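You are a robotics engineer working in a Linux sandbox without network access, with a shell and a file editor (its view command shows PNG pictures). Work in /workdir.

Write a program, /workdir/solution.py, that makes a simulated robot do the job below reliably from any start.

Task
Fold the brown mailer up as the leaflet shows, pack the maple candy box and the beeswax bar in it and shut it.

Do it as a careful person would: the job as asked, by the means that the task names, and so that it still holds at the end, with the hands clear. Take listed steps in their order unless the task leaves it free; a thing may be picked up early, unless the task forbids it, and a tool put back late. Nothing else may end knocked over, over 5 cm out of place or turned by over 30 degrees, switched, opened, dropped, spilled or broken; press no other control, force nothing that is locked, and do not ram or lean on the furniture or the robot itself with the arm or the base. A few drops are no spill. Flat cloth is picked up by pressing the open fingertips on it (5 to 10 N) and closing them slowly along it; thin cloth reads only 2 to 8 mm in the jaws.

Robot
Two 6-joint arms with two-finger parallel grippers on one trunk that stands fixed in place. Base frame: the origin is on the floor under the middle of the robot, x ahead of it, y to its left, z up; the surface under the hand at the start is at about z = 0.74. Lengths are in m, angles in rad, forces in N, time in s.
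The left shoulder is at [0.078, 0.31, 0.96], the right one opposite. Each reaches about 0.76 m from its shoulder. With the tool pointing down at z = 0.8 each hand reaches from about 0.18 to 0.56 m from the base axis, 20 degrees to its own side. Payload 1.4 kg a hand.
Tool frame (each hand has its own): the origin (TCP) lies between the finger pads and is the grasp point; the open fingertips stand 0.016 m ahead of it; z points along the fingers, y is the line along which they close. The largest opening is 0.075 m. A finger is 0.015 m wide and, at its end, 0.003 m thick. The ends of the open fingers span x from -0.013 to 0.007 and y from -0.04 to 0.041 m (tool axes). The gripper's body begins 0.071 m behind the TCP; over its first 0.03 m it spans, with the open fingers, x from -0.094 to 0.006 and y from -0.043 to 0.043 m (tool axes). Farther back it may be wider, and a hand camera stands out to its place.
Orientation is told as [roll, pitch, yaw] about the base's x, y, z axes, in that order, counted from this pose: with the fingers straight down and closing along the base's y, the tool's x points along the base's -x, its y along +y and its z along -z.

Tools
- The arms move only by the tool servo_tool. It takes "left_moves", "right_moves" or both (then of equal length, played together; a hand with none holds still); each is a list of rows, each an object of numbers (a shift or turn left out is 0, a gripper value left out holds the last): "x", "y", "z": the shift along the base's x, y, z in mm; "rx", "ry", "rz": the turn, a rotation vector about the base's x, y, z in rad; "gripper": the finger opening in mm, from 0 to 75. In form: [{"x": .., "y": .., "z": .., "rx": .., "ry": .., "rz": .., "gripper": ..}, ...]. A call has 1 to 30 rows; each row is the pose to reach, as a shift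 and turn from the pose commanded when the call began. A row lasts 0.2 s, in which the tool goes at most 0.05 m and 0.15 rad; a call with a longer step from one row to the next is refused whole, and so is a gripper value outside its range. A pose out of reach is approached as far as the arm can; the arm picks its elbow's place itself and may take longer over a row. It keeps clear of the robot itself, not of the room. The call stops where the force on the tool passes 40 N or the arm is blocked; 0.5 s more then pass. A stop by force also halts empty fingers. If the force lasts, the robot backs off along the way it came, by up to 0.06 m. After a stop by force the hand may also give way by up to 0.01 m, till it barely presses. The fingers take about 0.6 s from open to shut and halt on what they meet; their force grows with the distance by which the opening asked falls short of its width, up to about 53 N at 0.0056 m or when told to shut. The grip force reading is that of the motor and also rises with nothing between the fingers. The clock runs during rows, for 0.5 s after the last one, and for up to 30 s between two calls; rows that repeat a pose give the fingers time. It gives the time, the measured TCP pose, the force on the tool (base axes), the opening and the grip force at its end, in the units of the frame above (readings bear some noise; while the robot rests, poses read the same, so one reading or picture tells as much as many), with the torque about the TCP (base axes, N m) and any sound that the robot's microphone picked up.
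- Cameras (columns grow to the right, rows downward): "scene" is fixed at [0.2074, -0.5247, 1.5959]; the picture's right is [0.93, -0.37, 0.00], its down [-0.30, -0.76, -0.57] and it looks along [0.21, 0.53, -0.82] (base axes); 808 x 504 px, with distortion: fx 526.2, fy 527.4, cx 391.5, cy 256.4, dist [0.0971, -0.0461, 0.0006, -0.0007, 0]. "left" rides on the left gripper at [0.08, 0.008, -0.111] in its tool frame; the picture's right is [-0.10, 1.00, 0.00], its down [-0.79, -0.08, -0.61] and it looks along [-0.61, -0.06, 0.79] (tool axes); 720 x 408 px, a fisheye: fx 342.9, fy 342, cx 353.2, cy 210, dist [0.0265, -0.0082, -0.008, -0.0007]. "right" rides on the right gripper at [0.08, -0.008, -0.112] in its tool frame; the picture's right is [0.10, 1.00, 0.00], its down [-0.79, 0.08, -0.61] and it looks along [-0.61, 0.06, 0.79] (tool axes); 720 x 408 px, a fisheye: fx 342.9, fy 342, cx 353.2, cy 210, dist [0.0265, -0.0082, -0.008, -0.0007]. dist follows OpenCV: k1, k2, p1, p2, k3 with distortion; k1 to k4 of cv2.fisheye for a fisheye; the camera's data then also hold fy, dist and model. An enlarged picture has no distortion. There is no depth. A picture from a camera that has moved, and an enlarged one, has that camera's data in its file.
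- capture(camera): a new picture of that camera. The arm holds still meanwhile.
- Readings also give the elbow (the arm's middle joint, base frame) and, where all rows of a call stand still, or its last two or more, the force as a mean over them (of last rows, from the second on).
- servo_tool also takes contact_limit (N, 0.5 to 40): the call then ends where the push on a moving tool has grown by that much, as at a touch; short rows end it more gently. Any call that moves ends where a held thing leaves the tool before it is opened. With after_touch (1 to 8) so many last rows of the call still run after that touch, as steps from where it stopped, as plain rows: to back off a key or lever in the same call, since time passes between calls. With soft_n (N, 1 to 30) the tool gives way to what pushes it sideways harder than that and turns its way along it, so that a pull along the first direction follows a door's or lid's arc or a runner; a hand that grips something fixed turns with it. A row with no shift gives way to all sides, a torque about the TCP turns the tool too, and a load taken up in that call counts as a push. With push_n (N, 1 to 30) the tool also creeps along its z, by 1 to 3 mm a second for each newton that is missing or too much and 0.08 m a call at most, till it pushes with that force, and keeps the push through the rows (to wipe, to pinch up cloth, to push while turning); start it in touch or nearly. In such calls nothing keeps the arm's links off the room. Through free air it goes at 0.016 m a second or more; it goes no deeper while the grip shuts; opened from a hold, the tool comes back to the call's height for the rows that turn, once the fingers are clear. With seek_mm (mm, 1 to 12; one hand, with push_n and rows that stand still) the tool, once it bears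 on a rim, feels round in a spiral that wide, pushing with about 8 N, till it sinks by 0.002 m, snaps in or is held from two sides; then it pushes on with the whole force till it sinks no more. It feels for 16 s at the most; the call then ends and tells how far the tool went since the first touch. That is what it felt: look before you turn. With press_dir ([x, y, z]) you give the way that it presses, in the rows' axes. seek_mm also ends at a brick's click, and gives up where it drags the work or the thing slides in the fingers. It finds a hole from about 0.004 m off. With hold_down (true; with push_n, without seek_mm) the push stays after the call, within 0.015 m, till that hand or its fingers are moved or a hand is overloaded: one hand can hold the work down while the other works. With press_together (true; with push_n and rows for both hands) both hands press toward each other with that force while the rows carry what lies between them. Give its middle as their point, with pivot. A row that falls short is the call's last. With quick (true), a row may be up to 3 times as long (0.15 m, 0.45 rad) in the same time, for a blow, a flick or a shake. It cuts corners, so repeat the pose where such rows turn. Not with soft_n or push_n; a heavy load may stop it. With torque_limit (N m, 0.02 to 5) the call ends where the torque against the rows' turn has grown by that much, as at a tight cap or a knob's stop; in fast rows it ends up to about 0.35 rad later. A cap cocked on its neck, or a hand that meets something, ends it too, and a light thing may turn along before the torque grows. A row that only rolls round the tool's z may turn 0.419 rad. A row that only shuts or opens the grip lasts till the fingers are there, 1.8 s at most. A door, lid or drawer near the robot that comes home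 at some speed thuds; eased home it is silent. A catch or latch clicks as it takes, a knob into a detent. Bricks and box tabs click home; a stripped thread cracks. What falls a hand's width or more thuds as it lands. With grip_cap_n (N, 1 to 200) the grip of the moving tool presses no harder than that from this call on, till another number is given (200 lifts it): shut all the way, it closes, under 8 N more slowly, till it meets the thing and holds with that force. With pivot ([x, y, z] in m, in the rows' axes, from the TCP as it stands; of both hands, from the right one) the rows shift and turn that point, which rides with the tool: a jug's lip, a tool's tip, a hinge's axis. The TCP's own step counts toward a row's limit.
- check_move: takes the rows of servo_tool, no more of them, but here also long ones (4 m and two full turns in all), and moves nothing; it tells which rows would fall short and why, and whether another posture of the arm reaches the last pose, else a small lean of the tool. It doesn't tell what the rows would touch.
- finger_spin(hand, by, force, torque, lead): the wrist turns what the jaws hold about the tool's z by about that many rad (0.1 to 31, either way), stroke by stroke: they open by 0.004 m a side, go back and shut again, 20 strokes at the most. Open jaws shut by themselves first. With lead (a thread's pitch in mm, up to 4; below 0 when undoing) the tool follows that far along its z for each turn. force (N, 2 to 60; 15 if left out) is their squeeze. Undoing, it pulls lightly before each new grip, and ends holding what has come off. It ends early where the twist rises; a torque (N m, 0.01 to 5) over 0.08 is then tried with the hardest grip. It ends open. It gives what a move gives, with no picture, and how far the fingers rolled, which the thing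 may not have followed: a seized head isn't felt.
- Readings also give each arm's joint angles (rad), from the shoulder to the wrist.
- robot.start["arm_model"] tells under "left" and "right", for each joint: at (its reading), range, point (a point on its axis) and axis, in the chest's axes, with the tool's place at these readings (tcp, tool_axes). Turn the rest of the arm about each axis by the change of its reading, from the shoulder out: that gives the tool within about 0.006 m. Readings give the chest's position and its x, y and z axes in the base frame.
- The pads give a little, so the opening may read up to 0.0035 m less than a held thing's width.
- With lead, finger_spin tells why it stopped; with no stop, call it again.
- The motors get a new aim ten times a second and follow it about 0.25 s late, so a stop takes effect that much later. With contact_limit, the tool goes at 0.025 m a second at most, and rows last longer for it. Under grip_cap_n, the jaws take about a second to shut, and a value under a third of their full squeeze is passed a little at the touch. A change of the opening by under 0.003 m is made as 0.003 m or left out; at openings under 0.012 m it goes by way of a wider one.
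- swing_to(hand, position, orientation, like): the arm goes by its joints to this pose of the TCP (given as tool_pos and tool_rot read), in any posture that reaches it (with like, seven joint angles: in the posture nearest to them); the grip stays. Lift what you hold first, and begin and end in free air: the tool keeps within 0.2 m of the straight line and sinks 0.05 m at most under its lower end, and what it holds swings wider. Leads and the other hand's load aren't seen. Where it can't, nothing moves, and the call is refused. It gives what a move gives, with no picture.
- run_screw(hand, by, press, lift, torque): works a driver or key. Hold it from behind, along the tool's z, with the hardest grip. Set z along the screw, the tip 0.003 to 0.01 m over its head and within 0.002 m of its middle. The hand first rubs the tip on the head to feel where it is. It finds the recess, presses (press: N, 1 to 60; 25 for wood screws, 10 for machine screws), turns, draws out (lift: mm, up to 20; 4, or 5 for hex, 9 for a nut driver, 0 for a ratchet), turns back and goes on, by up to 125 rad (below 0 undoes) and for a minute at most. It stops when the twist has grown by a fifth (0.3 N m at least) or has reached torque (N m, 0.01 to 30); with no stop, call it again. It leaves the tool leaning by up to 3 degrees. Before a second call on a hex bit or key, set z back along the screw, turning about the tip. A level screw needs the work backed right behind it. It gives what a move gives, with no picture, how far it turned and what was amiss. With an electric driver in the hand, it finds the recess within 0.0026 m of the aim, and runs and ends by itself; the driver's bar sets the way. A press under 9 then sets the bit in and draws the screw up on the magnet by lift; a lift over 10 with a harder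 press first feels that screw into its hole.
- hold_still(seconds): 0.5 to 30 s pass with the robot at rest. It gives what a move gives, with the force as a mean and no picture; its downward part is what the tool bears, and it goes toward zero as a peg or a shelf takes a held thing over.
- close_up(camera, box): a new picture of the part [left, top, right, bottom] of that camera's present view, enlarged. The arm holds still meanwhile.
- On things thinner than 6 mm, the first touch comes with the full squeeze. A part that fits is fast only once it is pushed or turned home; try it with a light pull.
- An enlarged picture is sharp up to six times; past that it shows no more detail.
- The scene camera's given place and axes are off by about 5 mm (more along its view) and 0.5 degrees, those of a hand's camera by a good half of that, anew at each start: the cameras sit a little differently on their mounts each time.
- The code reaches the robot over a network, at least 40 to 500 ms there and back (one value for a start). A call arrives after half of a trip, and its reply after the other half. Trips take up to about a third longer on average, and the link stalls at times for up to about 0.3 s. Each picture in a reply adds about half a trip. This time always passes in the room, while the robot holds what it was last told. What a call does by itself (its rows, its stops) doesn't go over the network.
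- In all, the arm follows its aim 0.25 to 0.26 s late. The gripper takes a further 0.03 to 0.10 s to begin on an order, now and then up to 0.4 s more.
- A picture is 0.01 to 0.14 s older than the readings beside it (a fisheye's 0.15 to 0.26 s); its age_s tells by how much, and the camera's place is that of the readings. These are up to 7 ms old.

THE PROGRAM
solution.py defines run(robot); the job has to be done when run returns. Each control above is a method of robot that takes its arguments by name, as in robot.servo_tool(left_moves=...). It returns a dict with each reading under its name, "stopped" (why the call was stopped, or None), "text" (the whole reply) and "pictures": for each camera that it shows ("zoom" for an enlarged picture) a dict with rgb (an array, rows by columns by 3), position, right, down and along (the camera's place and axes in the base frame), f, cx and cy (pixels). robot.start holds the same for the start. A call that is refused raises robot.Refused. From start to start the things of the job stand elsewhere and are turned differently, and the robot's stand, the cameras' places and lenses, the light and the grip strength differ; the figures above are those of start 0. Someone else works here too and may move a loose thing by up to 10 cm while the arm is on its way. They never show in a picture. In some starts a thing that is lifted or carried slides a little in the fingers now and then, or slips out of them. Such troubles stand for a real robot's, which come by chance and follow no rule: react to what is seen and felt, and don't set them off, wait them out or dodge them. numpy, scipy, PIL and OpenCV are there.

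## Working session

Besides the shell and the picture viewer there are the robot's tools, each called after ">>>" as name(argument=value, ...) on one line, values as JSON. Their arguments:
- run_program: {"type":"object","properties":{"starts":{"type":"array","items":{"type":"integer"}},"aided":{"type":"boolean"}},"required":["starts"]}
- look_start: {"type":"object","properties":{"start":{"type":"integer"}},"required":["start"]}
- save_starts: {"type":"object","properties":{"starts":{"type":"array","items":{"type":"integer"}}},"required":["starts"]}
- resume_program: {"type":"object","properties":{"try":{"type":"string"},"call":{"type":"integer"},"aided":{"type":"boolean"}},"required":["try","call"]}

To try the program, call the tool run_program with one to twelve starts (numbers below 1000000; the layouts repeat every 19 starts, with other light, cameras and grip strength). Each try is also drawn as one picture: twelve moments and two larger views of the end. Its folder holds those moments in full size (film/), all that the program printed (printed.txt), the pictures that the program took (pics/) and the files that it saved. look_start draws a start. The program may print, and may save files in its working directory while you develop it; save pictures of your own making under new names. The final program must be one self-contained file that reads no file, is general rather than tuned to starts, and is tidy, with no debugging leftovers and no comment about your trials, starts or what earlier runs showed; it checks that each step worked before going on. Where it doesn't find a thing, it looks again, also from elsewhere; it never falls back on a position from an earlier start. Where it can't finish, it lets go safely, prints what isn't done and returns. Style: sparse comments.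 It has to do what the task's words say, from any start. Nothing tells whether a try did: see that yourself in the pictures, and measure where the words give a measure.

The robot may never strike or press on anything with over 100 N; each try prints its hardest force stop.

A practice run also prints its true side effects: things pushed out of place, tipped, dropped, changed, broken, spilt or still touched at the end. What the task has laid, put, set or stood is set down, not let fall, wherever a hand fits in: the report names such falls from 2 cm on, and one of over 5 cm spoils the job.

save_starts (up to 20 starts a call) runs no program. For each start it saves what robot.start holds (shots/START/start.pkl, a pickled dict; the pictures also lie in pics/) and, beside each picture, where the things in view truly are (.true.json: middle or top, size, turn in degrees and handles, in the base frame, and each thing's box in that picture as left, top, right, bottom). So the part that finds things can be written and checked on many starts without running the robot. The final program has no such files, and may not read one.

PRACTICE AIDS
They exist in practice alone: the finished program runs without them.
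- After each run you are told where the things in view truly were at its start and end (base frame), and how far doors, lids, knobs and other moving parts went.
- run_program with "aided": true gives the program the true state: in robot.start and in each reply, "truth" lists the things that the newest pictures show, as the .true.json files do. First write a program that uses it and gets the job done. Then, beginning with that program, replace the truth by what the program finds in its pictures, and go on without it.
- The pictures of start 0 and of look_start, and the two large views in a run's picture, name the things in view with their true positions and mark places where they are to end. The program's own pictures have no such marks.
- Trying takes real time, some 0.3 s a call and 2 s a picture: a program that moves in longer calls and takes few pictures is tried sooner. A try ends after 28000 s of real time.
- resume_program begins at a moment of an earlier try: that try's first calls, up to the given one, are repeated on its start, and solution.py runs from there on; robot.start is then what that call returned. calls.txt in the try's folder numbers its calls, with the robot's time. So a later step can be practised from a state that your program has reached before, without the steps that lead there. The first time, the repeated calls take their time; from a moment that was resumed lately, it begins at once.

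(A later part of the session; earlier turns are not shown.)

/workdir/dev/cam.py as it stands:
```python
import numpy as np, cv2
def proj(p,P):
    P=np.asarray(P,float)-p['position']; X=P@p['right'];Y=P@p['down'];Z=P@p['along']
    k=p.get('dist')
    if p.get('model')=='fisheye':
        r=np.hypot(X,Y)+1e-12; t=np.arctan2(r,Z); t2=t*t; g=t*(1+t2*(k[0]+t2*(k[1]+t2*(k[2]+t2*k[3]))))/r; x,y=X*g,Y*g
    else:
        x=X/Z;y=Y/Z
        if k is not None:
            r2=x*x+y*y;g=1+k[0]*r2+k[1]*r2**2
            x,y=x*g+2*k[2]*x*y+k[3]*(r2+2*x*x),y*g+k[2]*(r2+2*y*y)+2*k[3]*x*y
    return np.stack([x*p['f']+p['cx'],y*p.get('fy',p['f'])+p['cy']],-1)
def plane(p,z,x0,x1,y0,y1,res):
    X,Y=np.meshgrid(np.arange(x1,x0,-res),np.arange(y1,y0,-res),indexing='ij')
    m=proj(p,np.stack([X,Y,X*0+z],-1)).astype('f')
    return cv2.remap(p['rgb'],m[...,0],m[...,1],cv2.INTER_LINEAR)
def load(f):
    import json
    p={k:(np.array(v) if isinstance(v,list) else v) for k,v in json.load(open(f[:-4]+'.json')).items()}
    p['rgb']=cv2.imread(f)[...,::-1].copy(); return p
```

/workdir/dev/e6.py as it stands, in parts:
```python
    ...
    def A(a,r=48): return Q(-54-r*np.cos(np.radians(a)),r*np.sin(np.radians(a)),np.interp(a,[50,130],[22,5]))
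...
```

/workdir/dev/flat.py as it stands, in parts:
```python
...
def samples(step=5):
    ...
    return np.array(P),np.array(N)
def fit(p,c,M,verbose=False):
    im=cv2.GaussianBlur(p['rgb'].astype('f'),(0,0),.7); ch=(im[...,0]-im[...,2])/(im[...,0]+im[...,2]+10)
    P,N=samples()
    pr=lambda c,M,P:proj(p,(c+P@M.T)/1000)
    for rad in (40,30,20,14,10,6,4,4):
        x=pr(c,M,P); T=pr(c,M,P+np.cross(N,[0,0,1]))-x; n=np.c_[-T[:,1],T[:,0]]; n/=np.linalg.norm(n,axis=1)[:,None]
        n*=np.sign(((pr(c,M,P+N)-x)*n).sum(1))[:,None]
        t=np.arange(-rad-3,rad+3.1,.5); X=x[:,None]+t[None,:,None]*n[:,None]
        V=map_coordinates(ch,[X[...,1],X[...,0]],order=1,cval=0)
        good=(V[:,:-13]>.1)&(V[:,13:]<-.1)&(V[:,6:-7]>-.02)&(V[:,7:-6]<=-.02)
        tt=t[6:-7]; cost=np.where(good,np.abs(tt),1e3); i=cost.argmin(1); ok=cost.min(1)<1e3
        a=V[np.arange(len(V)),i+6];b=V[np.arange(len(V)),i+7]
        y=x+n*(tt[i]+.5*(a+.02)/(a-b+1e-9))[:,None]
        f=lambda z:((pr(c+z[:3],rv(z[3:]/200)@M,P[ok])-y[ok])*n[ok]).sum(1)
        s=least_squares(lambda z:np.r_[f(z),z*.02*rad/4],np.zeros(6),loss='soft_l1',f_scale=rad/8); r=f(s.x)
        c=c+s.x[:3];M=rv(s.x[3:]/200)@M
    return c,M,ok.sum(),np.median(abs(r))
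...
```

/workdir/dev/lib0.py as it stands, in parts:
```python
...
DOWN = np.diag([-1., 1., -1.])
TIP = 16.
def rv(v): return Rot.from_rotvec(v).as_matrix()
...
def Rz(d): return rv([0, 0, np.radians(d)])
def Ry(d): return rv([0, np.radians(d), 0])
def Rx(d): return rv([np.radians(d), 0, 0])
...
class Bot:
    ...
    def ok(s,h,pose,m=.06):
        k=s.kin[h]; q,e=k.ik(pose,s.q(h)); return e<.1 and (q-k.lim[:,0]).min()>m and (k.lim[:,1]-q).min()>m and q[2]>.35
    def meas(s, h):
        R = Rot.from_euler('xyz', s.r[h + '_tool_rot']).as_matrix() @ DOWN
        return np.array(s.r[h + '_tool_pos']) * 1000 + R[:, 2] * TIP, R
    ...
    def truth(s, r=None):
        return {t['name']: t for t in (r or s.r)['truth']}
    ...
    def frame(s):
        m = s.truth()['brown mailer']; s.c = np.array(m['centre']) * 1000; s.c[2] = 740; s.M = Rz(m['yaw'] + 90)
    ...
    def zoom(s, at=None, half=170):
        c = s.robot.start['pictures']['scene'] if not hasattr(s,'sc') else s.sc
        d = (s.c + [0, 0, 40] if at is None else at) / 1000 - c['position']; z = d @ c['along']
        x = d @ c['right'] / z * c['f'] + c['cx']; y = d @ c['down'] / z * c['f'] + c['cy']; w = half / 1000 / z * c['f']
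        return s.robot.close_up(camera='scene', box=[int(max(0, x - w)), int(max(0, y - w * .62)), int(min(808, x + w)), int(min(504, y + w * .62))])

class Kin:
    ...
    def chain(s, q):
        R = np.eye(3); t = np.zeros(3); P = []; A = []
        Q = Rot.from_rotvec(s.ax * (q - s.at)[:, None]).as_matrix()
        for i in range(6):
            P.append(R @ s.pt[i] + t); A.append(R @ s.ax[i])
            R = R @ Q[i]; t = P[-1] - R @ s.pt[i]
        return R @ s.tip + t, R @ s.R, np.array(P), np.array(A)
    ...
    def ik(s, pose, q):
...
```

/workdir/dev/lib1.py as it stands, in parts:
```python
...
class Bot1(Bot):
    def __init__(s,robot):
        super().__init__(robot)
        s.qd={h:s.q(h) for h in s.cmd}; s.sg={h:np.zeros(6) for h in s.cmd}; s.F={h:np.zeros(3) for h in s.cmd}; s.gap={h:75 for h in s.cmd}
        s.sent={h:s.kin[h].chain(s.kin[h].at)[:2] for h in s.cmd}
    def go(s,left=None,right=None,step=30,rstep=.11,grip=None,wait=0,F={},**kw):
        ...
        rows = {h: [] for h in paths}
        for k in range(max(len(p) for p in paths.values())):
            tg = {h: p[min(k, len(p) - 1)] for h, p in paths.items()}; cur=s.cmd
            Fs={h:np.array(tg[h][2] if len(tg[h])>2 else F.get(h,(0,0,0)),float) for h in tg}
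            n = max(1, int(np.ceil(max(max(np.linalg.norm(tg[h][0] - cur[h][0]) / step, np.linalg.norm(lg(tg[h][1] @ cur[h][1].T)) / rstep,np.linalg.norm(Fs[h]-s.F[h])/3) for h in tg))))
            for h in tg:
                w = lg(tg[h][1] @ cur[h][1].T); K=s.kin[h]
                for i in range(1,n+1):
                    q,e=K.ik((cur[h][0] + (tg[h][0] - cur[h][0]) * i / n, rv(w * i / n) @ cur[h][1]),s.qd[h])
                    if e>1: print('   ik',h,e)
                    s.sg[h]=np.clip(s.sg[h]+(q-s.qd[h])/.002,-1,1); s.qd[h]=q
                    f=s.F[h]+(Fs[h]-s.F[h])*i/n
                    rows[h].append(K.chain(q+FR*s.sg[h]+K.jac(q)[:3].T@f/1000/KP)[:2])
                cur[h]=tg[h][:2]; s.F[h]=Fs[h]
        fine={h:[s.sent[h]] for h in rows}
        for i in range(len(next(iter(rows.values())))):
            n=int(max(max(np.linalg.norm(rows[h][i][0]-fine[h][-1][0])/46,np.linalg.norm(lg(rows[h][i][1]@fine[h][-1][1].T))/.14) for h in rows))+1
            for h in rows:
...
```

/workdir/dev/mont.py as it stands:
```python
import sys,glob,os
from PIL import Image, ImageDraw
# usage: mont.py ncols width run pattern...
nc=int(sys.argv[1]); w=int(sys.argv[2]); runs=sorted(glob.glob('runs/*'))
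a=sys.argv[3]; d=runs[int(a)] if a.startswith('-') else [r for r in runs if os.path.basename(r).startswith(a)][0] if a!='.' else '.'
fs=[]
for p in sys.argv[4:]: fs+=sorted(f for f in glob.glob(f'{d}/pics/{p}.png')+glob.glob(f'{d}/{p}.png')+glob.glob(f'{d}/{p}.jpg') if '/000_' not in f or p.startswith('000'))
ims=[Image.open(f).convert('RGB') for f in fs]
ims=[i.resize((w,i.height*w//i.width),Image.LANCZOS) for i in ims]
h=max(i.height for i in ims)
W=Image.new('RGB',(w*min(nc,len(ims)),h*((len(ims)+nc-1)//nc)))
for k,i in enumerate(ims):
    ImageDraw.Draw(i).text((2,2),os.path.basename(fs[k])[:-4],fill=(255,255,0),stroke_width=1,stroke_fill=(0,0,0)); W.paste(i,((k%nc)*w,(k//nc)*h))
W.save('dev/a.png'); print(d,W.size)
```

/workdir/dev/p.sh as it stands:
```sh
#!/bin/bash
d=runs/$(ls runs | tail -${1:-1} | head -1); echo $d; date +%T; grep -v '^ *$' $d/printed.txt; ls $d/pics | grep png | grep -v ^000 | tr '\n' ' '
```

```bash
cd /workdir && python3 - <<'EOF'
s=open('dev/flat.py').read()
a=s.index('half=');b=s.index('OUT=')
s=s[:a]+"half=[(-107,0),(-110,7),(-117,10),(-117,85),(-114.7,86),(-113.2,110),(-98.7,134.7),(-61.8,134.7),(-57.7,130.7),(-57.7,110),(-55.7,110),(-55.7,152),(-52,152),(-48.6,218.9),(-40.3,218.9),(-37,221.7),(-20.5,221.7),(-17,218.9),(17,218.9),(20.5,221.7),(37,221.7),(40.3,218.9),(48.6,218.9),(52,152),(55.7,152),(55.7,110),(57.7,110),(57.7,130.7),(61.8,134.7),(99,134.7),(113.7,110),(115.2,86),(118,85),(120.5,77),(121.5,86),(124.5,93),(131,103.7),(141.2,114.2),(154.2,124.2),(165.2,130.9),(196.5,130.9),(215.7,78),(222.5,77),(223,72.4),(257,72.4),(266,70.5),(273,66),(277.4,59.3),(279.2,51),(279.2,0)]\n"+s[b:]
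a=s.index('def fit(')
s=s[:a]+'''def fit(p,c,M):
    im=cv2.GaussianBlur(p['rgb'].astype('f'),(0,0),.7); ch=(im[...,0]-im[...,2])/(im[...,0]+im[...,2]+10)
    cd=im[(ch>.12)&(ch<.4)]; bl=im[...,2]-im[...,0]*np.median(cd[:,2]/cd[:,0])
    P,N=samples(3)
    pr=lambda c,M,P:proj(p,(c+P@M.T)/1000)
    for rad in (50,40,30,30,20,14,10,6,3,3):
        P[:,2]=np.where(((M.T@(p['position']*1000-c)-P)*N).sum(1)>0,0,2.8)
        x=pr(c,M,P); T=pr(c,M,P+np.cross(N,[0,0,1]))-x; n=np.c_[-T[:,1],T[:,0]]; n/=np.linalg.norm(n,axis=1)[:,None]
        n*=np.sign(((pr(c,M,P+N)-x)*n).sum(1))[:,None]
        t=np.arange(-rad-3,rad+3.1,.5); X=x[:,None]+t[None,:,None]*n[:,None]
        V=map_coordinates(ch,[X[...,1],X[...,0]],order=1,cval=0); B=map_coordinates(bl,[X[...,1],X[...,0]],order=1,cval=0)
        mid=(B[:,:-13]+B[:,13:])/2; a=mid-B[:,6:-7]; b=mid-B[:,7:-6]
        good=(V[:,:-13]>.08)&(V[:,13:]<-.1)&(a>0)&(b<=0)
        tt=t[6:-7]; cost=np.where(good,np.abs(tt),1e3); i=cost.argmin(1); ok=cost.min(1)<1e3
        a=a[np.arange(len(V)),i];b=b[np.arange(len(V)),i]
        y=x+n*(tt[i]+.5*a/(a-b+1e-9))[:,None]
        f=lambda z:((pr(c+z[:3],rv(z[3:]/200)@M,P[ok])-y[ok])*n[ok]).sum(1)
        s=least_squares(lambda z:np.r_[f(z),z*.02*rad/4],np.zeros(6),loss='soft_l1',f_scale=rad/8); r=f(s.x)
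        c=c+s.x[:3];M=rv(s.x[3:]/200)@M
    return c,M,ok.sum(),np.median(abs(r)),(P[ok],y[ok],n[ok])
if __name__=='__main__':
  np.set_printoptions(precision=2)
  for run,st in (('006',1),('010',4)):
    shots=pickle.load(open(glob.glob(f'runs/{run}*/**/shots.pkl',recursive=True)[0],'rb'))
    am,log=pickle.load(open(glob.glob(f'runs/{run}*/**/log.pkl',recursive=True)[0],'rb'))
    c0,a,_=pickle.load(open('dev/poses.pkl','rb'))[st]; c0=c0*1000;c0[2]=740;M0=Rz(np.degrees(a))
    for hand in ('left','right'):
        K=Kin(am[hand]); obs=[]
        for h,(cmd,r),p in shots:
            if h!=hand: continue
            c,M,n,e,o=fit(p,c0,M0)
            if e>.35: print('bad',n,e); continue
            R = Rot.from_euler('xyz', r[h + '_tool_rot']).as_matrix() @ DOWN; tip=np.array(r[h + '_tool_pos']) * 1000 + R[:, 2] * TIP
            q=np.array(r[h+'_joint angles'])[K.j]; q=K.ik((tip,R),q)[0]
            i=[k for k,(cc,rr) in enumerate(log) if rr['time']==r['time']][0]
            sg=cmd[h][1] if st==4 else np.sign(K.ik(cmd[h],q)[0]-q)
            C=np.c_[p['right'],p['down'],p['along']]
            obs.append(dict(p=p,q=q,o=o,e=e,sg=sg,mt=R.T@(p['position']*1000-tip),mR=R.T@C,loc=M.T@(tip-c),locR=M.T@R))
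        print(run,hand,len(obs),'med',np.median([o['e'] for o in obs]),'mount',np.mean([o['mt'] for o in obs],0),np.std([o['mt'] for o in obs],0))
        mt=np.mean([o['mt'] for o in obs],0); mR=Rot.from_matrix([o['mR'] for o in obs]).mean().as_matrix()
        def tool(z,o):
            q=o['q']; p,R,Pj,A=K.chain(q)
            ms=[((Pj[1]+Pj[2])/2,1.47,1),((Pj[2]+Pj[3])/2,.98,2),(Pj[4],.87,3),(p+R@[-44,0,-120],.7,5)]
            g=np.array([sum(np.cross((x-Pj[j])/1000,[0,0,-9.8*m])@A[j] for x,m,k in ms if j<=k) for j in range(6)])
            return K.chain(q+np.radians(z[:6]+z[15:21]*o['sg']+g*np.r_[0,z[21:25],0]))
        def res(z,sd):
            out=[]
            for o in obs:
                p,R=tool(z,o); C=R@rv(np.radians(z[9:12]))@mR
                cam=dict(o['p'],position=(p+R@(mt+z[6:9]))/1000,right=C[:,0],down=C[:,1],along=C[:,2]); P,y,n=[a[::3] for a in o['o']]
                out.append(((proj(cam,(c0+[z[12],z[13],0]+P@(Rz(z[14])@M0).T)/1000)-y)*n).sum(1))
            return np.r_[np.concatenate(out),z/sd]
        for name,bs,gs in (('offs',1e-4,1e-4),('+sag',1e-4,.5),('+backlash',.3,.5)):
            sd=np.r_[[4]*6,[3]*3,[.3]*3,.4,.4,.15,[bs]*6,gs/4,gs/4,gs,gs]
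            s=least_squares(res,np.zeros(25),args=(sd,),x_scale=sd); z=s.x
            E=[]
            for o in obs:
                p,R=tool(z,o); E.append((Rz(z[14])@M0).T@(p+R@(mt+z[6:9])-R@rv(np.radians(z[9:12]))@mt-c0-[z[12],z[13],0])-o['loc'])
            print(' ',name,'rms %.2f'%np.sqrt(np.mean(s.fun**2)),'tip',np.sqrt(np.mean(np.array(E)**2,0)),z[:6],z[6:12],z[15:21] if bs>.01 else '',z[21:] if gs>.01 else '')
'''
open('dev/flat.py','w').write(s)
EOF
time python3 dev/flat.py
```

```text
bad 149 0.35055886766565936
006 left 13 med 0.15432495381320108 mount [  81.24    7.89 -127.93] [0.15 0.33 0.21]Traceback (most recent call last):
  File "/workdir/dev/flat.py", line 72, in <module>
    s=least_squares(res,np.zeros(25),args=(sd,),x_scale=sd); z=s.x
    return func(*args, **kwargs)
    vector_fun = VectorFunction(
        fun_wrapped,
    ...<6 lines>...
        workers=workers
    )
    self._update_fun()
    ~~~~~~~~~~~~~~~~^^
    self.f = self.fun_wrapped(xp_copy(self.x))
             ~~~~~~~~~~~~~~~~^^^^^^^^^^^^^^^^^
    return np.atleast_1d(self.fun(x))
                         ~~~~~~~~^^^
    return self.f(x, *self.args, **self.kwargs)
           ~~~~~~^^^^^^^^^^^^^^^^^^^^^^^^^^^^^^
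  File "/workdir/dev/flat.py", line 66, in res
    p,R=tool(z,o); C=R@rv(np.radians(z[9:12]))@mR
    ^^^
ValueError: too many values to unpack (expected 2)

real	0m1.611s
user	0m1.736s
sys	0m0.076s
```

```bash
cd /workdir && sed -i 's/g\*np.r_\[0,z\[21:25\],0\]))/g*np.r_[0,z[21:25],0]))[:2]/' dev/flat.py && time python3 dev/flat.py | sed -E 's/  +/ /g'
```

```text
bad 149 0.35055886766565936
006 left 13 med 0.15432495381320108 mount [ 81.24 7.89 -127.93] [0.15 0.33 0.21]
 offs rms 3.09 tip [2.74 2.4 1.42] [-2.65 1.8 -1.64 8.04 -0.58 1.03] [ 0.8 -0.28 3.2 -0.17 -1.07 0. ] 
 +sag rms 2.76 tip [2.48 2.79 1.69] [-2.47 1.76 -2.81 9.03 -0.35 0.77] [ 1.36 0.48 10.03 0.02 -1.12 -0.01] [ 0.04 -0.25 1.76 0.98]
 +backlash rms 2.49 tip [2.23 2.45 1.95] [-2.41 2.35 -3.43 9.11 0.11 0.78] [ 1.15 -0.03 9.01 -0. -1.02 -0. ] [ 0.03 0.17 0.16 0.04 -0.41 0.12] [ 0.02 -0.23 1.77 -2.82]
006 right 14 med 0.1802921817700499 mount [ 79.89 -8.02 -127.53] [0.16 0.29 0.18]
 offs rms 1.31 tip [1.04 0.8 0.68] [ 0.41 -0.38 1.12 -0.33 2.06 -2.57] [ 2.43 3.92 0.47 0.34 0.03 -0.1 ] 
 +sag rms 1.10 tip [0.97 0.79 0.69] [ 0.42 -1.07 0.45 -0.25 1.97 -2.74] [ 2.35 3.89 3.96 0.46 -0. -0.1 ] [0.04 0.07 0.9 0.67]
 +backlash rms 0.89 tip [0.68 0.56 0.45] [ 0.67 -0.14 0.08 -0.28 2.27 -2.61] [ 2.09 3.14 1.86 0.15 0. -0.09] [-0.16 -0.17 -0.07 -0.08 -0.07 -0.05] [ 0.01 0.05 0.35 -0.06]
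010 left 12 med 0.1652383100530011 mount [ 81.19 7.78 -127.83] [0.17 0.09 0.2 ]
 offs rms 1.64 tip [1.14 1.06 1.12] [-1.54 0.74 0.2 2.25 -1.27 -0.52] [ 2.65 -6.81 -2.84 0.07 -0.44 0.16] 
 +sag rms 1.32 tip [0.84 0.8 0.76] [-1.37 0.17 -0.81 1.99 -0.94 -0.81] [ 1.25 -5.21 -0.85 0.43 -0.25 0.12] [0.01 0.24 0.68 0.35]
 +backlash rms 1.01 tip [0.52 0.46 0.69] [-1.36 0.41 -0.56 1.89 -1.13 -0.67] [ 0.85 -5.72 -0.8 0.22 -0.12 0.13] [-0.16 -0.04 -0.01 -0.09 -0.14 -0.13] [ 0. 0.14 0.52 -0.39]
010 right 12 med 0.155193596450564 mount [ 80.03 -7.99 -127.64] [0.11 0.18 0.17]
 offs rms 1.58 tip [0.58 0.95 0.7 ] [ 0.31 -0.03 0.95 0.71 1.94 -4.02] [-2.33 1.12 -0.3 0.26 0.26 -0.04] 
 +sag rms 1.22 tip [0.69 0.9 0.62] [ 0.28 -0.89 2.52 1.32 1.92 -4.2 ] [-1.97 1.77 4.25 0.19 0.25 -0.06] [ 0.11 -0.65 1.27 0.72]
 +backlash rms 0.84 tip [0.55 0.55 0.45] [ 0.42 0.15 -0.11 1.15 2.01 -4.23] [-3.2 1.03 1.57 0.11 0.21 -0.04] [-0.14 -0.14 -0.05 -0.11 -0.02 -0.13] [ 0.05 -0.11 0.76 0.68]
real	0m18.410s
user	0m27.761s
sys	0m0.246s
```

```bash
cd /workdir && python3 - <<'EOF'
s=open('dev/lib1.py').read()
s=s.replace("s.qd[h])\n                    if e>1","s.qd[h]+s.off[h]); q=q-s.off[h]\n                    if e>1")
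s=s.replace("    def __init__(s,robot):\n        super().__init__(robot)\n","""    def meas(s,h):
        if not hasattr(s,'kin'): return super().meas(h)
        return s.kin[h].chain(s.kin[h].ik(super().meas(h),s.q(h))[0]+s.off[h])[:2]
    def __init__(s,robot,off):
        super().__init__(robot); s.off={h:np.radians(v) for h,v in off.items()}; s.cmd={h:s.meas(h) for h in s.cmd}
""")
s+='''
OFF4={'left':[-1.54,0.74,0.2,2.25,-1.27,-0.52],'right':[0.31,-0.03,0.95,0.71,1.94,-4.02]}
def run(robot):
    b=Bot1(robot,OFF4)
    try: main(robot,b)
    except Exception as e:
        import traceback; print(traceback.format_exc())
    pickle.dump((robot.start['arm_model'],b.log),open('log.pkl','wb'))
    print(' '*2500)
'''
open('dev/lib1.py','w').write(s)
EOF
cat > dev/e7.py <<'EOF'
def main(robot,b):
    b.frame(); P=b.P
    RL=Rx(-40)@Rz(-90)
    gap=60
    def Q(u,z,R,F=0,Fz=0):
        o=R@[0,-gap/2,0]
        return P(u+o[0],-65+o[1],z+o[2],R)+(b.M@[F,0,Fz],)
    def rep(tag):
        p,R=b.meas('right'); T=b.truth(); print(tag,b.M.T@(p+R[:,1]*gap/2-b.c),b.M.T@b.r['right_wrist_force'],T['brown mailer front wall']['now'],T.get('brown mailer',{}).get('centre')); return T['brown mailer front wall']['now']
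    b.go(left=P(10,80,100,RL),right=Q(-130,60,Ry(-20)@Rz(90)),grip={'left':70,'right':gap})
    b.go(left=P(10,80,6,RL),step=12)
    b.go(left=P(10,80,6,RL),F={'left':[0,0,-22]}); b.st('left')
    good=None
    for tilt,side,yaw,F in ((10,0,0,3),(10,25,-8,3),(25,0,0,3),(25,25,-8,3),(10,0,0,5),(25,0,0,5),(10,25,-8,5)):
        R=Rz(-yaw)@Ry(-tilt)@Rx(side)@Rz(90); print(tilt,side,yaw,F)
        b.go(right=Q(-128,20,R)); b.go(right=Q(-124,0,R,0,-1),step=5); rep('  down')
        b.go(right=Q(-116,0,R,F,-1),step=2); rep('  push')
        if F==3: robot.close_up(camera='right',box=[380,130,520,220])
        b.go(right=Q(-115,13,R,F,.5),step=2)
        if rep('  lift')>4: good=(R,F)
        b.go(right=Q(-130,14,R),step=5); rep('  off')
        b.go(right=[Q(-108,16,R),Q(-108,0,R,0,-2),Q(-108,16,R)],step=8)
    R,F=good
    b.go(right=Q(-128,20,R)); b.go(right=Q(-124,0,R,0,-1),step=5); b.go(right=[Q(-116,0,R,F,-1),Q(-115,13,R,F,.5),Q(-110,24,R,F/2,.5)],step=2); rep('lift')
    def A(a,r=48): return Q(-54-r*np.cos(np.radians(a)),r*np.sin(np.radians(a)),Ry(-np.interp(a,[50,130],[25,5]))@Rx(20)@Rz(90))
    for a in (45,70,90,110,130,150):
        b.go(right=[A(x) for x in range(35,a+1,5)]); rep(f'at {a}')
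        if a==110: b.zoom(); robot.capture(camera='right'); robot.capture(camera='left')
        b.go(right=[A(x) for x in range(a,max(15,a-80),-10)]); rep('released')
        b.r=robot.hold_still(seconds=3); rep('later')
    b.r=robot.hold_still(seconds=20); rep('later')
EOF
cat dev/lib0.py dev/lib1.py dev/e7.py > solution.py
```

```text
(no output)
```

>>> run_program(starts=[4], aided=true)

```text
start 4: the program ran to its end; ended at 164 s after 74 calls; force stops 0; side effects: gift box is still touched; gift box back is still touched; picture: runs/011_start4/film.png
truly, at the start (base frame, m): brown mailer middle [0.419, 0.02, 0.741], turned -72.0 degrees; maple candy box middle [0.542, 0.26, 0.749], turned -105.0 degrees; brown mailer inside top [0.423, 0.021, 0.743], turned -72.0 degrees; beeswax bar middle [0.485, -0.336, 0.748], turned 107.0 degrees; brown mailer right front ear middle [0.372, -0.109, 0.741], turned to -0.0 degrees (shut 90.0, open 0.0); brown mailer front wall middle [0.338, -0.006, 0.741], turned to 0.0 degrees (shut 90.0, open 0.0); brown mailer right outer wall middle [0.455, -0.094, 0.741], turned to -0.0 degrees (shut 90.0, open 0.0); brown mailer right wall top middle [0.466, -0.128, 0.741], turned to 0.0 degrees (shut 90.0, open 0.0); brown mailer right inner wall middle [0.476, -0.16, 0.741], turned to 0.0 degrees (shut 90.0, open 0.0); brown mailer left front ear middle [0.306, 0.098, 0.741], turned to -0.0 degrees (shut 90.0, open 0.0); brown mailer right back ear middle [0.532, -0.058, 0.741], turned to 0.0 degrees (shut 90.0, open 0.0); brown mailer back wall middle [0.5, 0.046, 0.741], turned to -0.0 degrees (shut 90.0, open 0.0); brown mailer left outer wall middle [0.382, 0.134, 0.741], turned to -0.0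 degrees (shut 90.0, open 0.0); brown mailer left inner wall middle [0.361, 0.2, 0.741], turned to 0.0 degrees (shut 90.0, open 0.0); brown mailer left wall top middle [0.372, 0.167, 0.741], turned to 0.0 degrees (shut 90.0, open 0.0); brown mailer right lid wing middle [0.611, -0.024, 0.741], turned to 0.0 degrees (shut 90.0, open 0.0)
truly, at the end (base frame, m): brown mailer middle [0.421, 0.02, 0.741], turned -72.0 degrees; maple candy box middle [0.542, 0.26, 0.749], turned -105.0 degrees; brown mailer inside top [0.425, 0.021, 0.743], turned -72.0 degrees; beeswax bar middle [0.485, -0.336, 0.748], turned 107.0 degrees; brown mailer left outer wall middle [0.384, 0.134, 0.742], turned to 0.1 degrees (shut 90.0, open 0.0); brown mailer left wall top middle [0.373, 0.167, 0.742], turned to -0.0 degrees (shut 90.0, open 0.0); brown mailer left back ear middle [0.467, 0.149, 0.742], turned to 0.1 degrees (shut 90.0, open 0.0); brown mailer right outer wall middle [0.458, -0.094, 0.742], turned to 0.0 degrees (shut 90.0, open 0.0); brown mailer right front ear middle [0.375, -0.11, 0.742], turned to 0.0 degrees (shut 90.0, open 0.0); brown mailer left front ear middle [0.307, 0.097, 0.742], turned to 0.0 degrees (shut 90.0, open 0.0); brown mailer left inner wall middle [0.362, 0.2, 0.742], turned to -0.0 degrees (shut 90.0, open 0.0); brown mailer front wall middle [0.34, -0.007, 0.742], turned to 0.6 degrees (shut 90.0, open 0.0); brown mailer back wall middle [0.502, 0.046, 0.741], turned to 0.0 degrees (shut 90.0, open 0.0); brown mailer right wall top middle [0.469, -0.128, 0.742], turned to -0.0 degrees (shut 90.0, open 0.0); brown mailer right back ear middle [0.535, -0.058, 0.742], turned to -0.0 degrees (shut 90.0, open 0.0); brown mailer right inner wall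 middle [0.479, -0.16, 0.742], turned to -0.0 degrees (shut 90.0, open 0.0)
truly, parts that move: brown mailer right front ear turns from 90 (shut) to 0 (open) degrees: -0 at the start, -0 to -0 on the way, 0 at the end; brown mailer front wall turns from 90 (shut) to 0 (open) degrees: 0 at the start, 0 to 6.3 on the way, 0.6 at the end; brown mailer right outer wall turns from 90 (shut) to 0 (open) degrees: -0 at the start, -0 to -0 on the way, 0 at the end; brown mailer right wall top turns from 90 (shut) to 0 (open) degrees: 0 at the start, 0 to 0 on the way, -0 at the end; brown mailer right inner wall turns from 90 (shut) to 0 (open) degrees: 0 at the start, 0 to 0 on the way, -0 at the end; brown mailer left front ear turns from 90 (shut) to 0 (open) degrees: -0 at the start, -0 to -0 on the way, 0 at the end; brown mailer right back ear turns from 90 (shut) to 0 (open) degrees: 0 at the start, 0 to 0 on the way, -0 at the end; brown mailer back wall turns from 90 (shut) to 0 (open) degrees: -0 at the start, -0 to 0.2 on the way, 0 at the end
```

```bash
cd /workdir && dev/p.sh | sed -E 's/ [A-Za-z]+=-?0\b//g; s/  +/ /g'
```

```text
runs/011_start4
08:47:27
 l t=8.4 tip [394. 103.5 735.9] err [ -9.8 4.3 -10.1] [ 1.1 1. -0.7] F [ 0.3 0.7 22.9] gap 69.9
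10 0 0 3
 down [-128. -63.9 -1.2] [-1.9 0.1 3.4] -0.0 [0.419, 0.02, 0.741]
 push [-124.7 -65. -1.1] [-6.1 0.5 2.7] 0.0 [0.419, 0.02, 0.741]
 lift [-122.9 -65.8 7. ] [-4.1 0.7 -1.8] 5.6 [0.419, 0.02, 0.742]
 off [-126.7 -62.5 11.2] [ 1.9 0.3 -1.4] 0.6 [0.419, 0.02, 0.741]
10 25 -8 3
 down [-136.5 -67.5 0.9] [-3.9 -0.9 6.3] -0.0 [0.419, 0.02, 0.741]
 push [-131.7 -67.4 1.1] [-7. -1.6 6.6] -0.0 [0.419, 0.02, 0.741]
 lift [-124.8 -66.5 8.5] [-3.8 0.9 -2.9] 4.2 [0.419, 0.02, 0.742]
 off [-125.8 -64.7 13.4] [ 1.9 -0.4 -1.2] 0.8 [0.419, 0.02, 0.741]
25 0 0 3
 down [-130.5 -67.3 -0.3] [-4.4 -0.7 8.2] -0.0 [0.419, 0.02, 0.741]
 push [-123.8 -66.9 0.1] [-6.5 -0.1 7.1] -0.0 [0.419, 0.02, 0.741]
 lift [-97. -56. 23.9] [-0.3 0.3 -1.6] 1.1 [0.42, 0.02, 0.741]
 off [-126.3 -62.2 14.5] [ 0.9 0.2 -0.5] 1.1 [0.42, 0.02, 0.741]
25 25 -8 3
 down [-136.3 -67.5 1.7] [-8.4 -4.2 15.7] -0.0 [0.419, 0.02, 0.741]
 push [-134.8 -68.1 1.6] [-10.7 -3.4 14.9] -0.0 [0.419, 0.02, 0.741]
 lift [-89.2 -59.7 27.5] [-0.1 0.3 -0.4] -0.0 [0.419, 0.02, 0.741]
 off [-124. -64.3 15.4] [ 2.1 0. -1.1] -0.0 [0.419, 0.02, 0.741]
10 0 0 5
 down [-125.5 -67. -0.9] [-1.6 -1.1 0.2] -0.0 [0.419, 0.02, 0.741]
 push [-123.1 -67.5 -0.8] [-7. -0.3 1.1] -0.0 [0.42, 0.02, 0.742]
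 lift [-120.9 -68.5 8.3] [-4.1 -0.9 -1.9] 6.3 [0.42, 0.02, 0.742]
 off [-128.2 -65.2 12.6] [ 0.6 0.9 -1. ] 0.2 [0.421, 0.02, 0.741]
25 0 0 5
 down [-130.4 -68.9 -0.2] [-2.7 0.9 5.8] -0.0 [0.421, 0.02, 0.741]
 push [-122. -66.3 0.3] [-8.5 -0.6 5. ] -0.0 [0.421, 0.02, 0.741]
 lift [-120.8 -66.3 7.1] [-5.6 -0.3 -2.8] 4.6 [0.421, 0.02, 0.742]
 off [-123.3 -64.2 15.1] [ 2. 0.4 -1.6] 0.6 [0.421, 0.02, 0.741]
10 25 -8 5
 down [-128.1 -65.1 1.3] [-2.3 -0.3 4.9] -0.0 [0.421, 0.02, 0.741]
 push [-122.9 -65.7 1.3] [-8.5 -1.3 5.1] -0.0 [0.421, 0.02, 0.741]
 lift [-121.7 -65.5 8.4] [-5.8 0.3 -3. ] 4.5 [0.421, 0.02, 0.742]
 off [-123.3 -64.1 13.9] [ 1.4 0.3 -1. ] 0.6 [0.421, 0.02, 0.741]
lift [-84.5 -61.3 31.9] [-0.7 0.1 -0.7] 0.6 [0.421, 0.02, 0.741]
at 45 [-87.1 -66. 33.4] [-0.4 0.2 0.5] 0.6 [0.421, 0.02, 0.741]
released [-102.4 -68.3 16.3] [-0.1 -0.7 0.8] 0.6 [0.421, 0.02, 0.741]
later [-99.7 -67.5 17.4] [-0. -0.1 2.1] 0.6 [0.421, 0.02, 0.741]
at 70 [-69.3 -64. 46.5] [-2.7 -1. -0.4] 0.6 [0.421, 0.02, 0.741]
released [-104.1 -67.5 14.7] [0.9 0. 0.6] 0.6 [0.421, 0.02, 0.741]
later [-101.4 -66.6 15.6] [ 0.8 -0.8 1.3] 0.6 [0.421, 0.02, 0.741]
at 90 [-51.8 -63.5 48.1] [-2.1 -0. -0.3] 0.6 [0.421, 0.02, 0.741]
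released [-104.3 -67.3 12.8] [ 0.9 -1.1 0.5] 0.6 [0.421, 0.02, 0.741]
later [-101.9 -66.1 13.9] [0.5 0.5 1.3] 0.6 [0.421, 0.02, 0.741]
at 110 [-36.4 -65.2 45.4] [-2.8 0.4 -0.2] 0.6 [0.421, 0.02, 0.741]
released [-97.6 -69.3 24.1] [ 1.4 -0.3 -0.7] 0.6 [0.421, 0.02, 0.741]
later [-94.5 -68.2 25.4] [ 1.2 0.4 -0.3] 0.6 [0.421, 0.02, 0.741]
at 130 [-23.1 -63.6 37.6] [-2.6 -0.6 -0.2] 0.6 [0.421, 0.02, 0.741]
released [-86.8 -69.5 37.9] [ 2.2 0.2 -0.6] 0.6 [0.421, 0.02, 0.741]
later [-80.4 -68.1 40.3] [ 1.7 0.1 -1.5] 0.6 [0.421, 0.02, 0.741]
at 150 [-14.1 -63.4 23.1] [-2.9 0.1 0.9] 0.6 [0.421, 0.02, 0.741]
released [-70.1 -67.5 43.8] [ 1.5 0.2 -0.3] 0.6 [0.421, 0.02, 0.741]
later [-64.7 -66.6 45.1] [ 2.6 0.1 -0.5] 0.6 [0.421, 0.02, 0.741]
later [-64.7 -66.6 45.1] [ 2.5 0.5 -0.7] 0.6 [0.421, 0.02, 0.741]
009_zoom.png 017_zoom.png 026_zoom.png 035_zoom.png 082_zoom.png 083_right.png 084_left.png 
```

```bash
cd /workdir && python3 dev/mont.py 4 360 -1 '0[0-3]*zoom' && python3 - <<'EOF'
s=open('dev/e7.py').read()
a=s.index("    good=None");b=s.index("    b.go(right=Q(-128,20,R)); b.go(right=Q(-124,0,R,0,-1),step=5); b.go(right=[")
s=s[:a]+"    R=Ry(-10)@Rz(90);F=4\n"+s[b:]
s=s.replace("Q(-110,24,R,F/2,.5)],step=2); rep('lift')","],step=2); rep('lift')\n    for u,z,t,f in ((-112,20,18,3),(-108,28,26,2),(-102,32,30,1),(-96,30,30,0)):\n        b.go(right=Q(u,z,Ry(-t)@Rz(90),f,0),step=3); rep('lift')")
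open('dev/e7.py','w').write(s)
EOF
cat dev/lib0.py dev/lib1.py dev/e7.py > solution.py
```

```text
runs/011_start4 (1440, 360)
```

View /workdir/dev/a.png

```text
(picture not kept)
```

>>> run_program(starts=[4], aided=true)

```text
start 4: the program ran to its end; ended at 96 s after 32 calls; force stops 0; side effects: gift box is still touched; picture: runs/012_start4/film.png
truly, at the start (base frame, m): brown mailer middle [0.419, 0.02, 0.741], turned -72.0 degrees; maple candy box middle [0.542, 0.26, 0.749], turned -105.0 degrees; brown mailer inside top [0.423, 0.021, 0.743], turned -72.0 degrees; beeswax bar middle [0.485, -0.336, 0.748], turned 107.0 degrees; brown mailer right front ear middle [0.372, -0.109, 0.741], turned to -0.0 degrees (shut 90.0, open 0.0); brown mailer front wall middle [0.338, -0.006, 0.741], turned to 0.0 degrees (shut 90.0, open 0.0); brown mailer right outer wall middle [0.455, -0.094, 0.741], turned to -0.0 degrees (shut 90.0, open 0.0); brown mailer right wall top middle [0.466, -0.128, 0.741], turned to 0.0 degrees (shut 90.0, open 0.0); brown mailer right inner wall middle [0.476, -0.16, 0.741], turned to 0.0 degrees (shut 90.0, open 0.0); brown mailer left front ear middle [0.306, 0.098, 0.741], turned to -0.0 degrees (shut 90.0, open 0.0); brown mailer right back ear middle [0.532, -0.058, 0.741], turned to 0.0 degrees (shut 90.0, open 0.0); brown mailer back wall middle [0.5, 0.046, 0.741], turned to -0.0 degrees (shut 90.0, open 0.0); brown mailer left outer wall middle [0.382, 0.134, 0.741], turned to -0.0 degrees (shut 90.0, open 0.0); brown mailer left inner wall middle [0.361, 0.2, 0.741], turned to 0.0 degrees (shut 90.0, open 0.0); brown mailer left wall top middle [0.372, 0.167, 0.741], turned to 0.0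 degrees (shut 90.0, open 0.0); brown mailer right lid wing middle [0.611, -0.024, 0.741], turned to 0.0 degrees (shut 90.0, open 0.0)
truly, at the end (base frame, m): brown mailer middle [0.419, 0.02, 0.741], turned -72.0 degrees; maple candy box middle [0.542, 0.26, 0.749], turned -105.0 degrees; brown mailer inside top [0.423, 0.021, 0.743], turned -72.0 degrees; beeswax bar middle [0.485, -0.336, 0.748], turned 107.0 degrees; brown mailer left outer wall middle [0.383, 0.134, 0.742], turned to 0.1 degrees (shut 90.0, open 0.0); brown mailer left wall top middle [0.372, 0.167, 0.742], turned to -0.0 degrees (shut 90.0, open 0.0); brown mailer left back ear middle [0.467, 0.149, 0.742], turned to 0.1 degrees (shut 90.0, open 0.0); brown mailer right outer wall middle [0.456, -0.095, 0.742], turned to 0.0 degrees (shut 90.0, open 0.0); brown mailer right front ear middle [0.372, -0.11, 0.742], turned to -0.0 degrees (shut 90.0, open 0.0); brown mailer left front ear middle [0.306, 0.098, 0.742], turned to -0.0 degrees (shut 90.0, open 0.0); brown mailer left inner wall middle [0.362, 0.2, 0.742], turned to -0.0 degrees (shut 90.0, open 0.0); brown mailer back wall middle [0.501, 0.046, 0.742], turned to 0.0 degrees (shut 90.0, open 0.0); brown mailer front wall middle [0.338, -0.006, 0.742], turned to 0.3 degrees (shut 90.0, open 0.0); brown mailer right wall top middle [0.467, -0.128, 0.742], turned to -0.0 degrees (shut 90.0, open 0.0); brown mailer right back ear middle [0.533, -0.058, 0.742], turned to -0.0 degrees (shut 90.0, open 0.0); brown mailer right inner wall middle [0.477, -0.16, 0.742], turned to 0.0 degrees (shut 90.0, open 0.0)
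truly, parts that move: brown mailer right front ear turns from 90 (shut) to 0 (open) degrees: -0 at the start, -0 to -0 on the way, -0 at the end; brown mailer front wall turns from 90 (shut) to 0 (open) degrees: 0 at the start, 0 to 5.7 on the way, 0.3 at the end; brown mailer right outer wall turns from 90 (shut) to 0 (open) degrees: -0 at the start, -0 to -0 on the way, 0 at the end; brown mailer right wall top turns from 90 (shut) to 0 (open) degrees: 0 at the start, 0 to 0 on the way, -0 at the end; brown mailer right inner wall turns from 90 (shut) to 0 (open) degrees: 0 at the start, 0 to 0 on the way, 0 at the end; brown mailer left front ear turns from 90 (shut) to 0 (open) degrees: -0 at the start, -0 to -0 on the way, -0 at the end; brown mailer right back ear turns from 90 (shut) to 0 (open) degrees: 0 at the start, 0 to 0 on the way, -0 at the end; brown mailer back wall turns from 90 (shut) to 0 (open) degrees: -0 at the start, -0 to 0.2 on the way, 0 at the end
```

```bash
cd /workdir && dev/p.sh | sed -E 's/ [A-Za-z]+=-?0\b//g; s/  +/ /g'
```

```text
runs/012_start4
08:50:05
 l t=8.4 tip [393.5 103.2 735.9] err [-10.3 4. -10.1] [ 1.1 1. -0.9] F [-0.3 0.6 22.9] gap 69.9
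lift [-122. -65.5 7.4] [-4.7 1. -2.8] 5.7 [0.42, 0.02, 0.742]
lift [-93. -60.7 25.8] [ 2.3 -0.6 -0.4] 0.3 [0.42, 0.02, 0.741]
lift [-95.8 -62. 33.1] [ 2.2 1.1 -1.1] 0.3 [0.42, 0.02, 0.741]
lift [-98.1 -64.8 33.2] [ 1.5 0.8 -1.5] 0.3 [0.42, 0.02, 0.741]
lift [-94. -64.1 29.7] [-1.5 -1.1 0.6] 0.3 [0.42, 0.02, 0.741]
at 45 [-88.6 -64.6 32.8] [-0.3 1.1 -1.8] 0.3 [0.42, 0.02, 0.741]
released [-103.9 -67.9 15.2] [-0.4 0. 1. ] 0.3 [0.42, 0.02, 0.741]
later [-101.2 -66.8 16.4] [ 1. -0.3 0.6] 0.3 [0.42, 0.02, 0.741]
at 70 [-68.6 -64.3 44.8] [-2.5 -0.7 -0.8] 0.3 [0.42, 0.02, 0.741]
released [-103.4 -69.6 12.7] [-0.1 -1.2 1.4] 0.3 [0.42, 0.02, 0.741]
later [-100.9 -68.6 13.6] [-0.2 -1. 0.8] 0.3 [0.42, 0.02, 0.741]
at 90 [-53.9 -63.6 47.6] [-1.7 -0.4 0.3] 0.3 [0.42, 0.02, 0.741]
released [-103.9 -69. 11.8] [ 0.8 -0.7 0.2] 0.3 [0.42, 0.02, 0.741]
later [-100.9 -67.7 13. ] [ 0.4 -0.3 1.3] 0.3 [0.42, 0.02, 0.741]
at 110 [-36.4 -63. 45. ] [-1.8 -1.1 0.1] 0.3 [0.42, 0.02, 0.741]
released [-96.4 -68.2 25.1] [1.2 0.1 0.3] 0.3 [0.42, 0.02, 0.741]
later [-93.6 -67.5 26. ] [ 0.5 -0.8 0.2] 0.3 [0.42, 0.02, 0.741]
at 130 [-24.6 -64.4 36.9] [-2.4 -1.6 0.6] 0.3 [0.42, 0.02, 0.741]
released [-86.1 -67.9 34.8] [ 2. 0.2 -1.2] 0.3 [0.42, 0.02, 0.741]
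later [-80.2 -66.9 37.8] [ 2. -0. -2.] 0.3 [0.42, 0.02, 0.741]
at 150 [-15.8 -63.4 24.7] [-3.3 0.4 -0.2] 0.3 [0.42, 0.02, 0.741]
released [-68.4 -68.8 44.4] [ 1.4 0.3 -0.1] 0.3 [0.42, 0.02, 0.741]
later [-63.4 -67.6 45.8] [ 2.4 0.3 -0.7] 0.3 [0.42, 0.02, 0.741]
later [-63.4 -67.6 45.8] [ 1.9 0.3 -0.9] 0.3 [0.419, 0.02, 0.741]
028_zoom.png 029_right.png 030_left.png 
```

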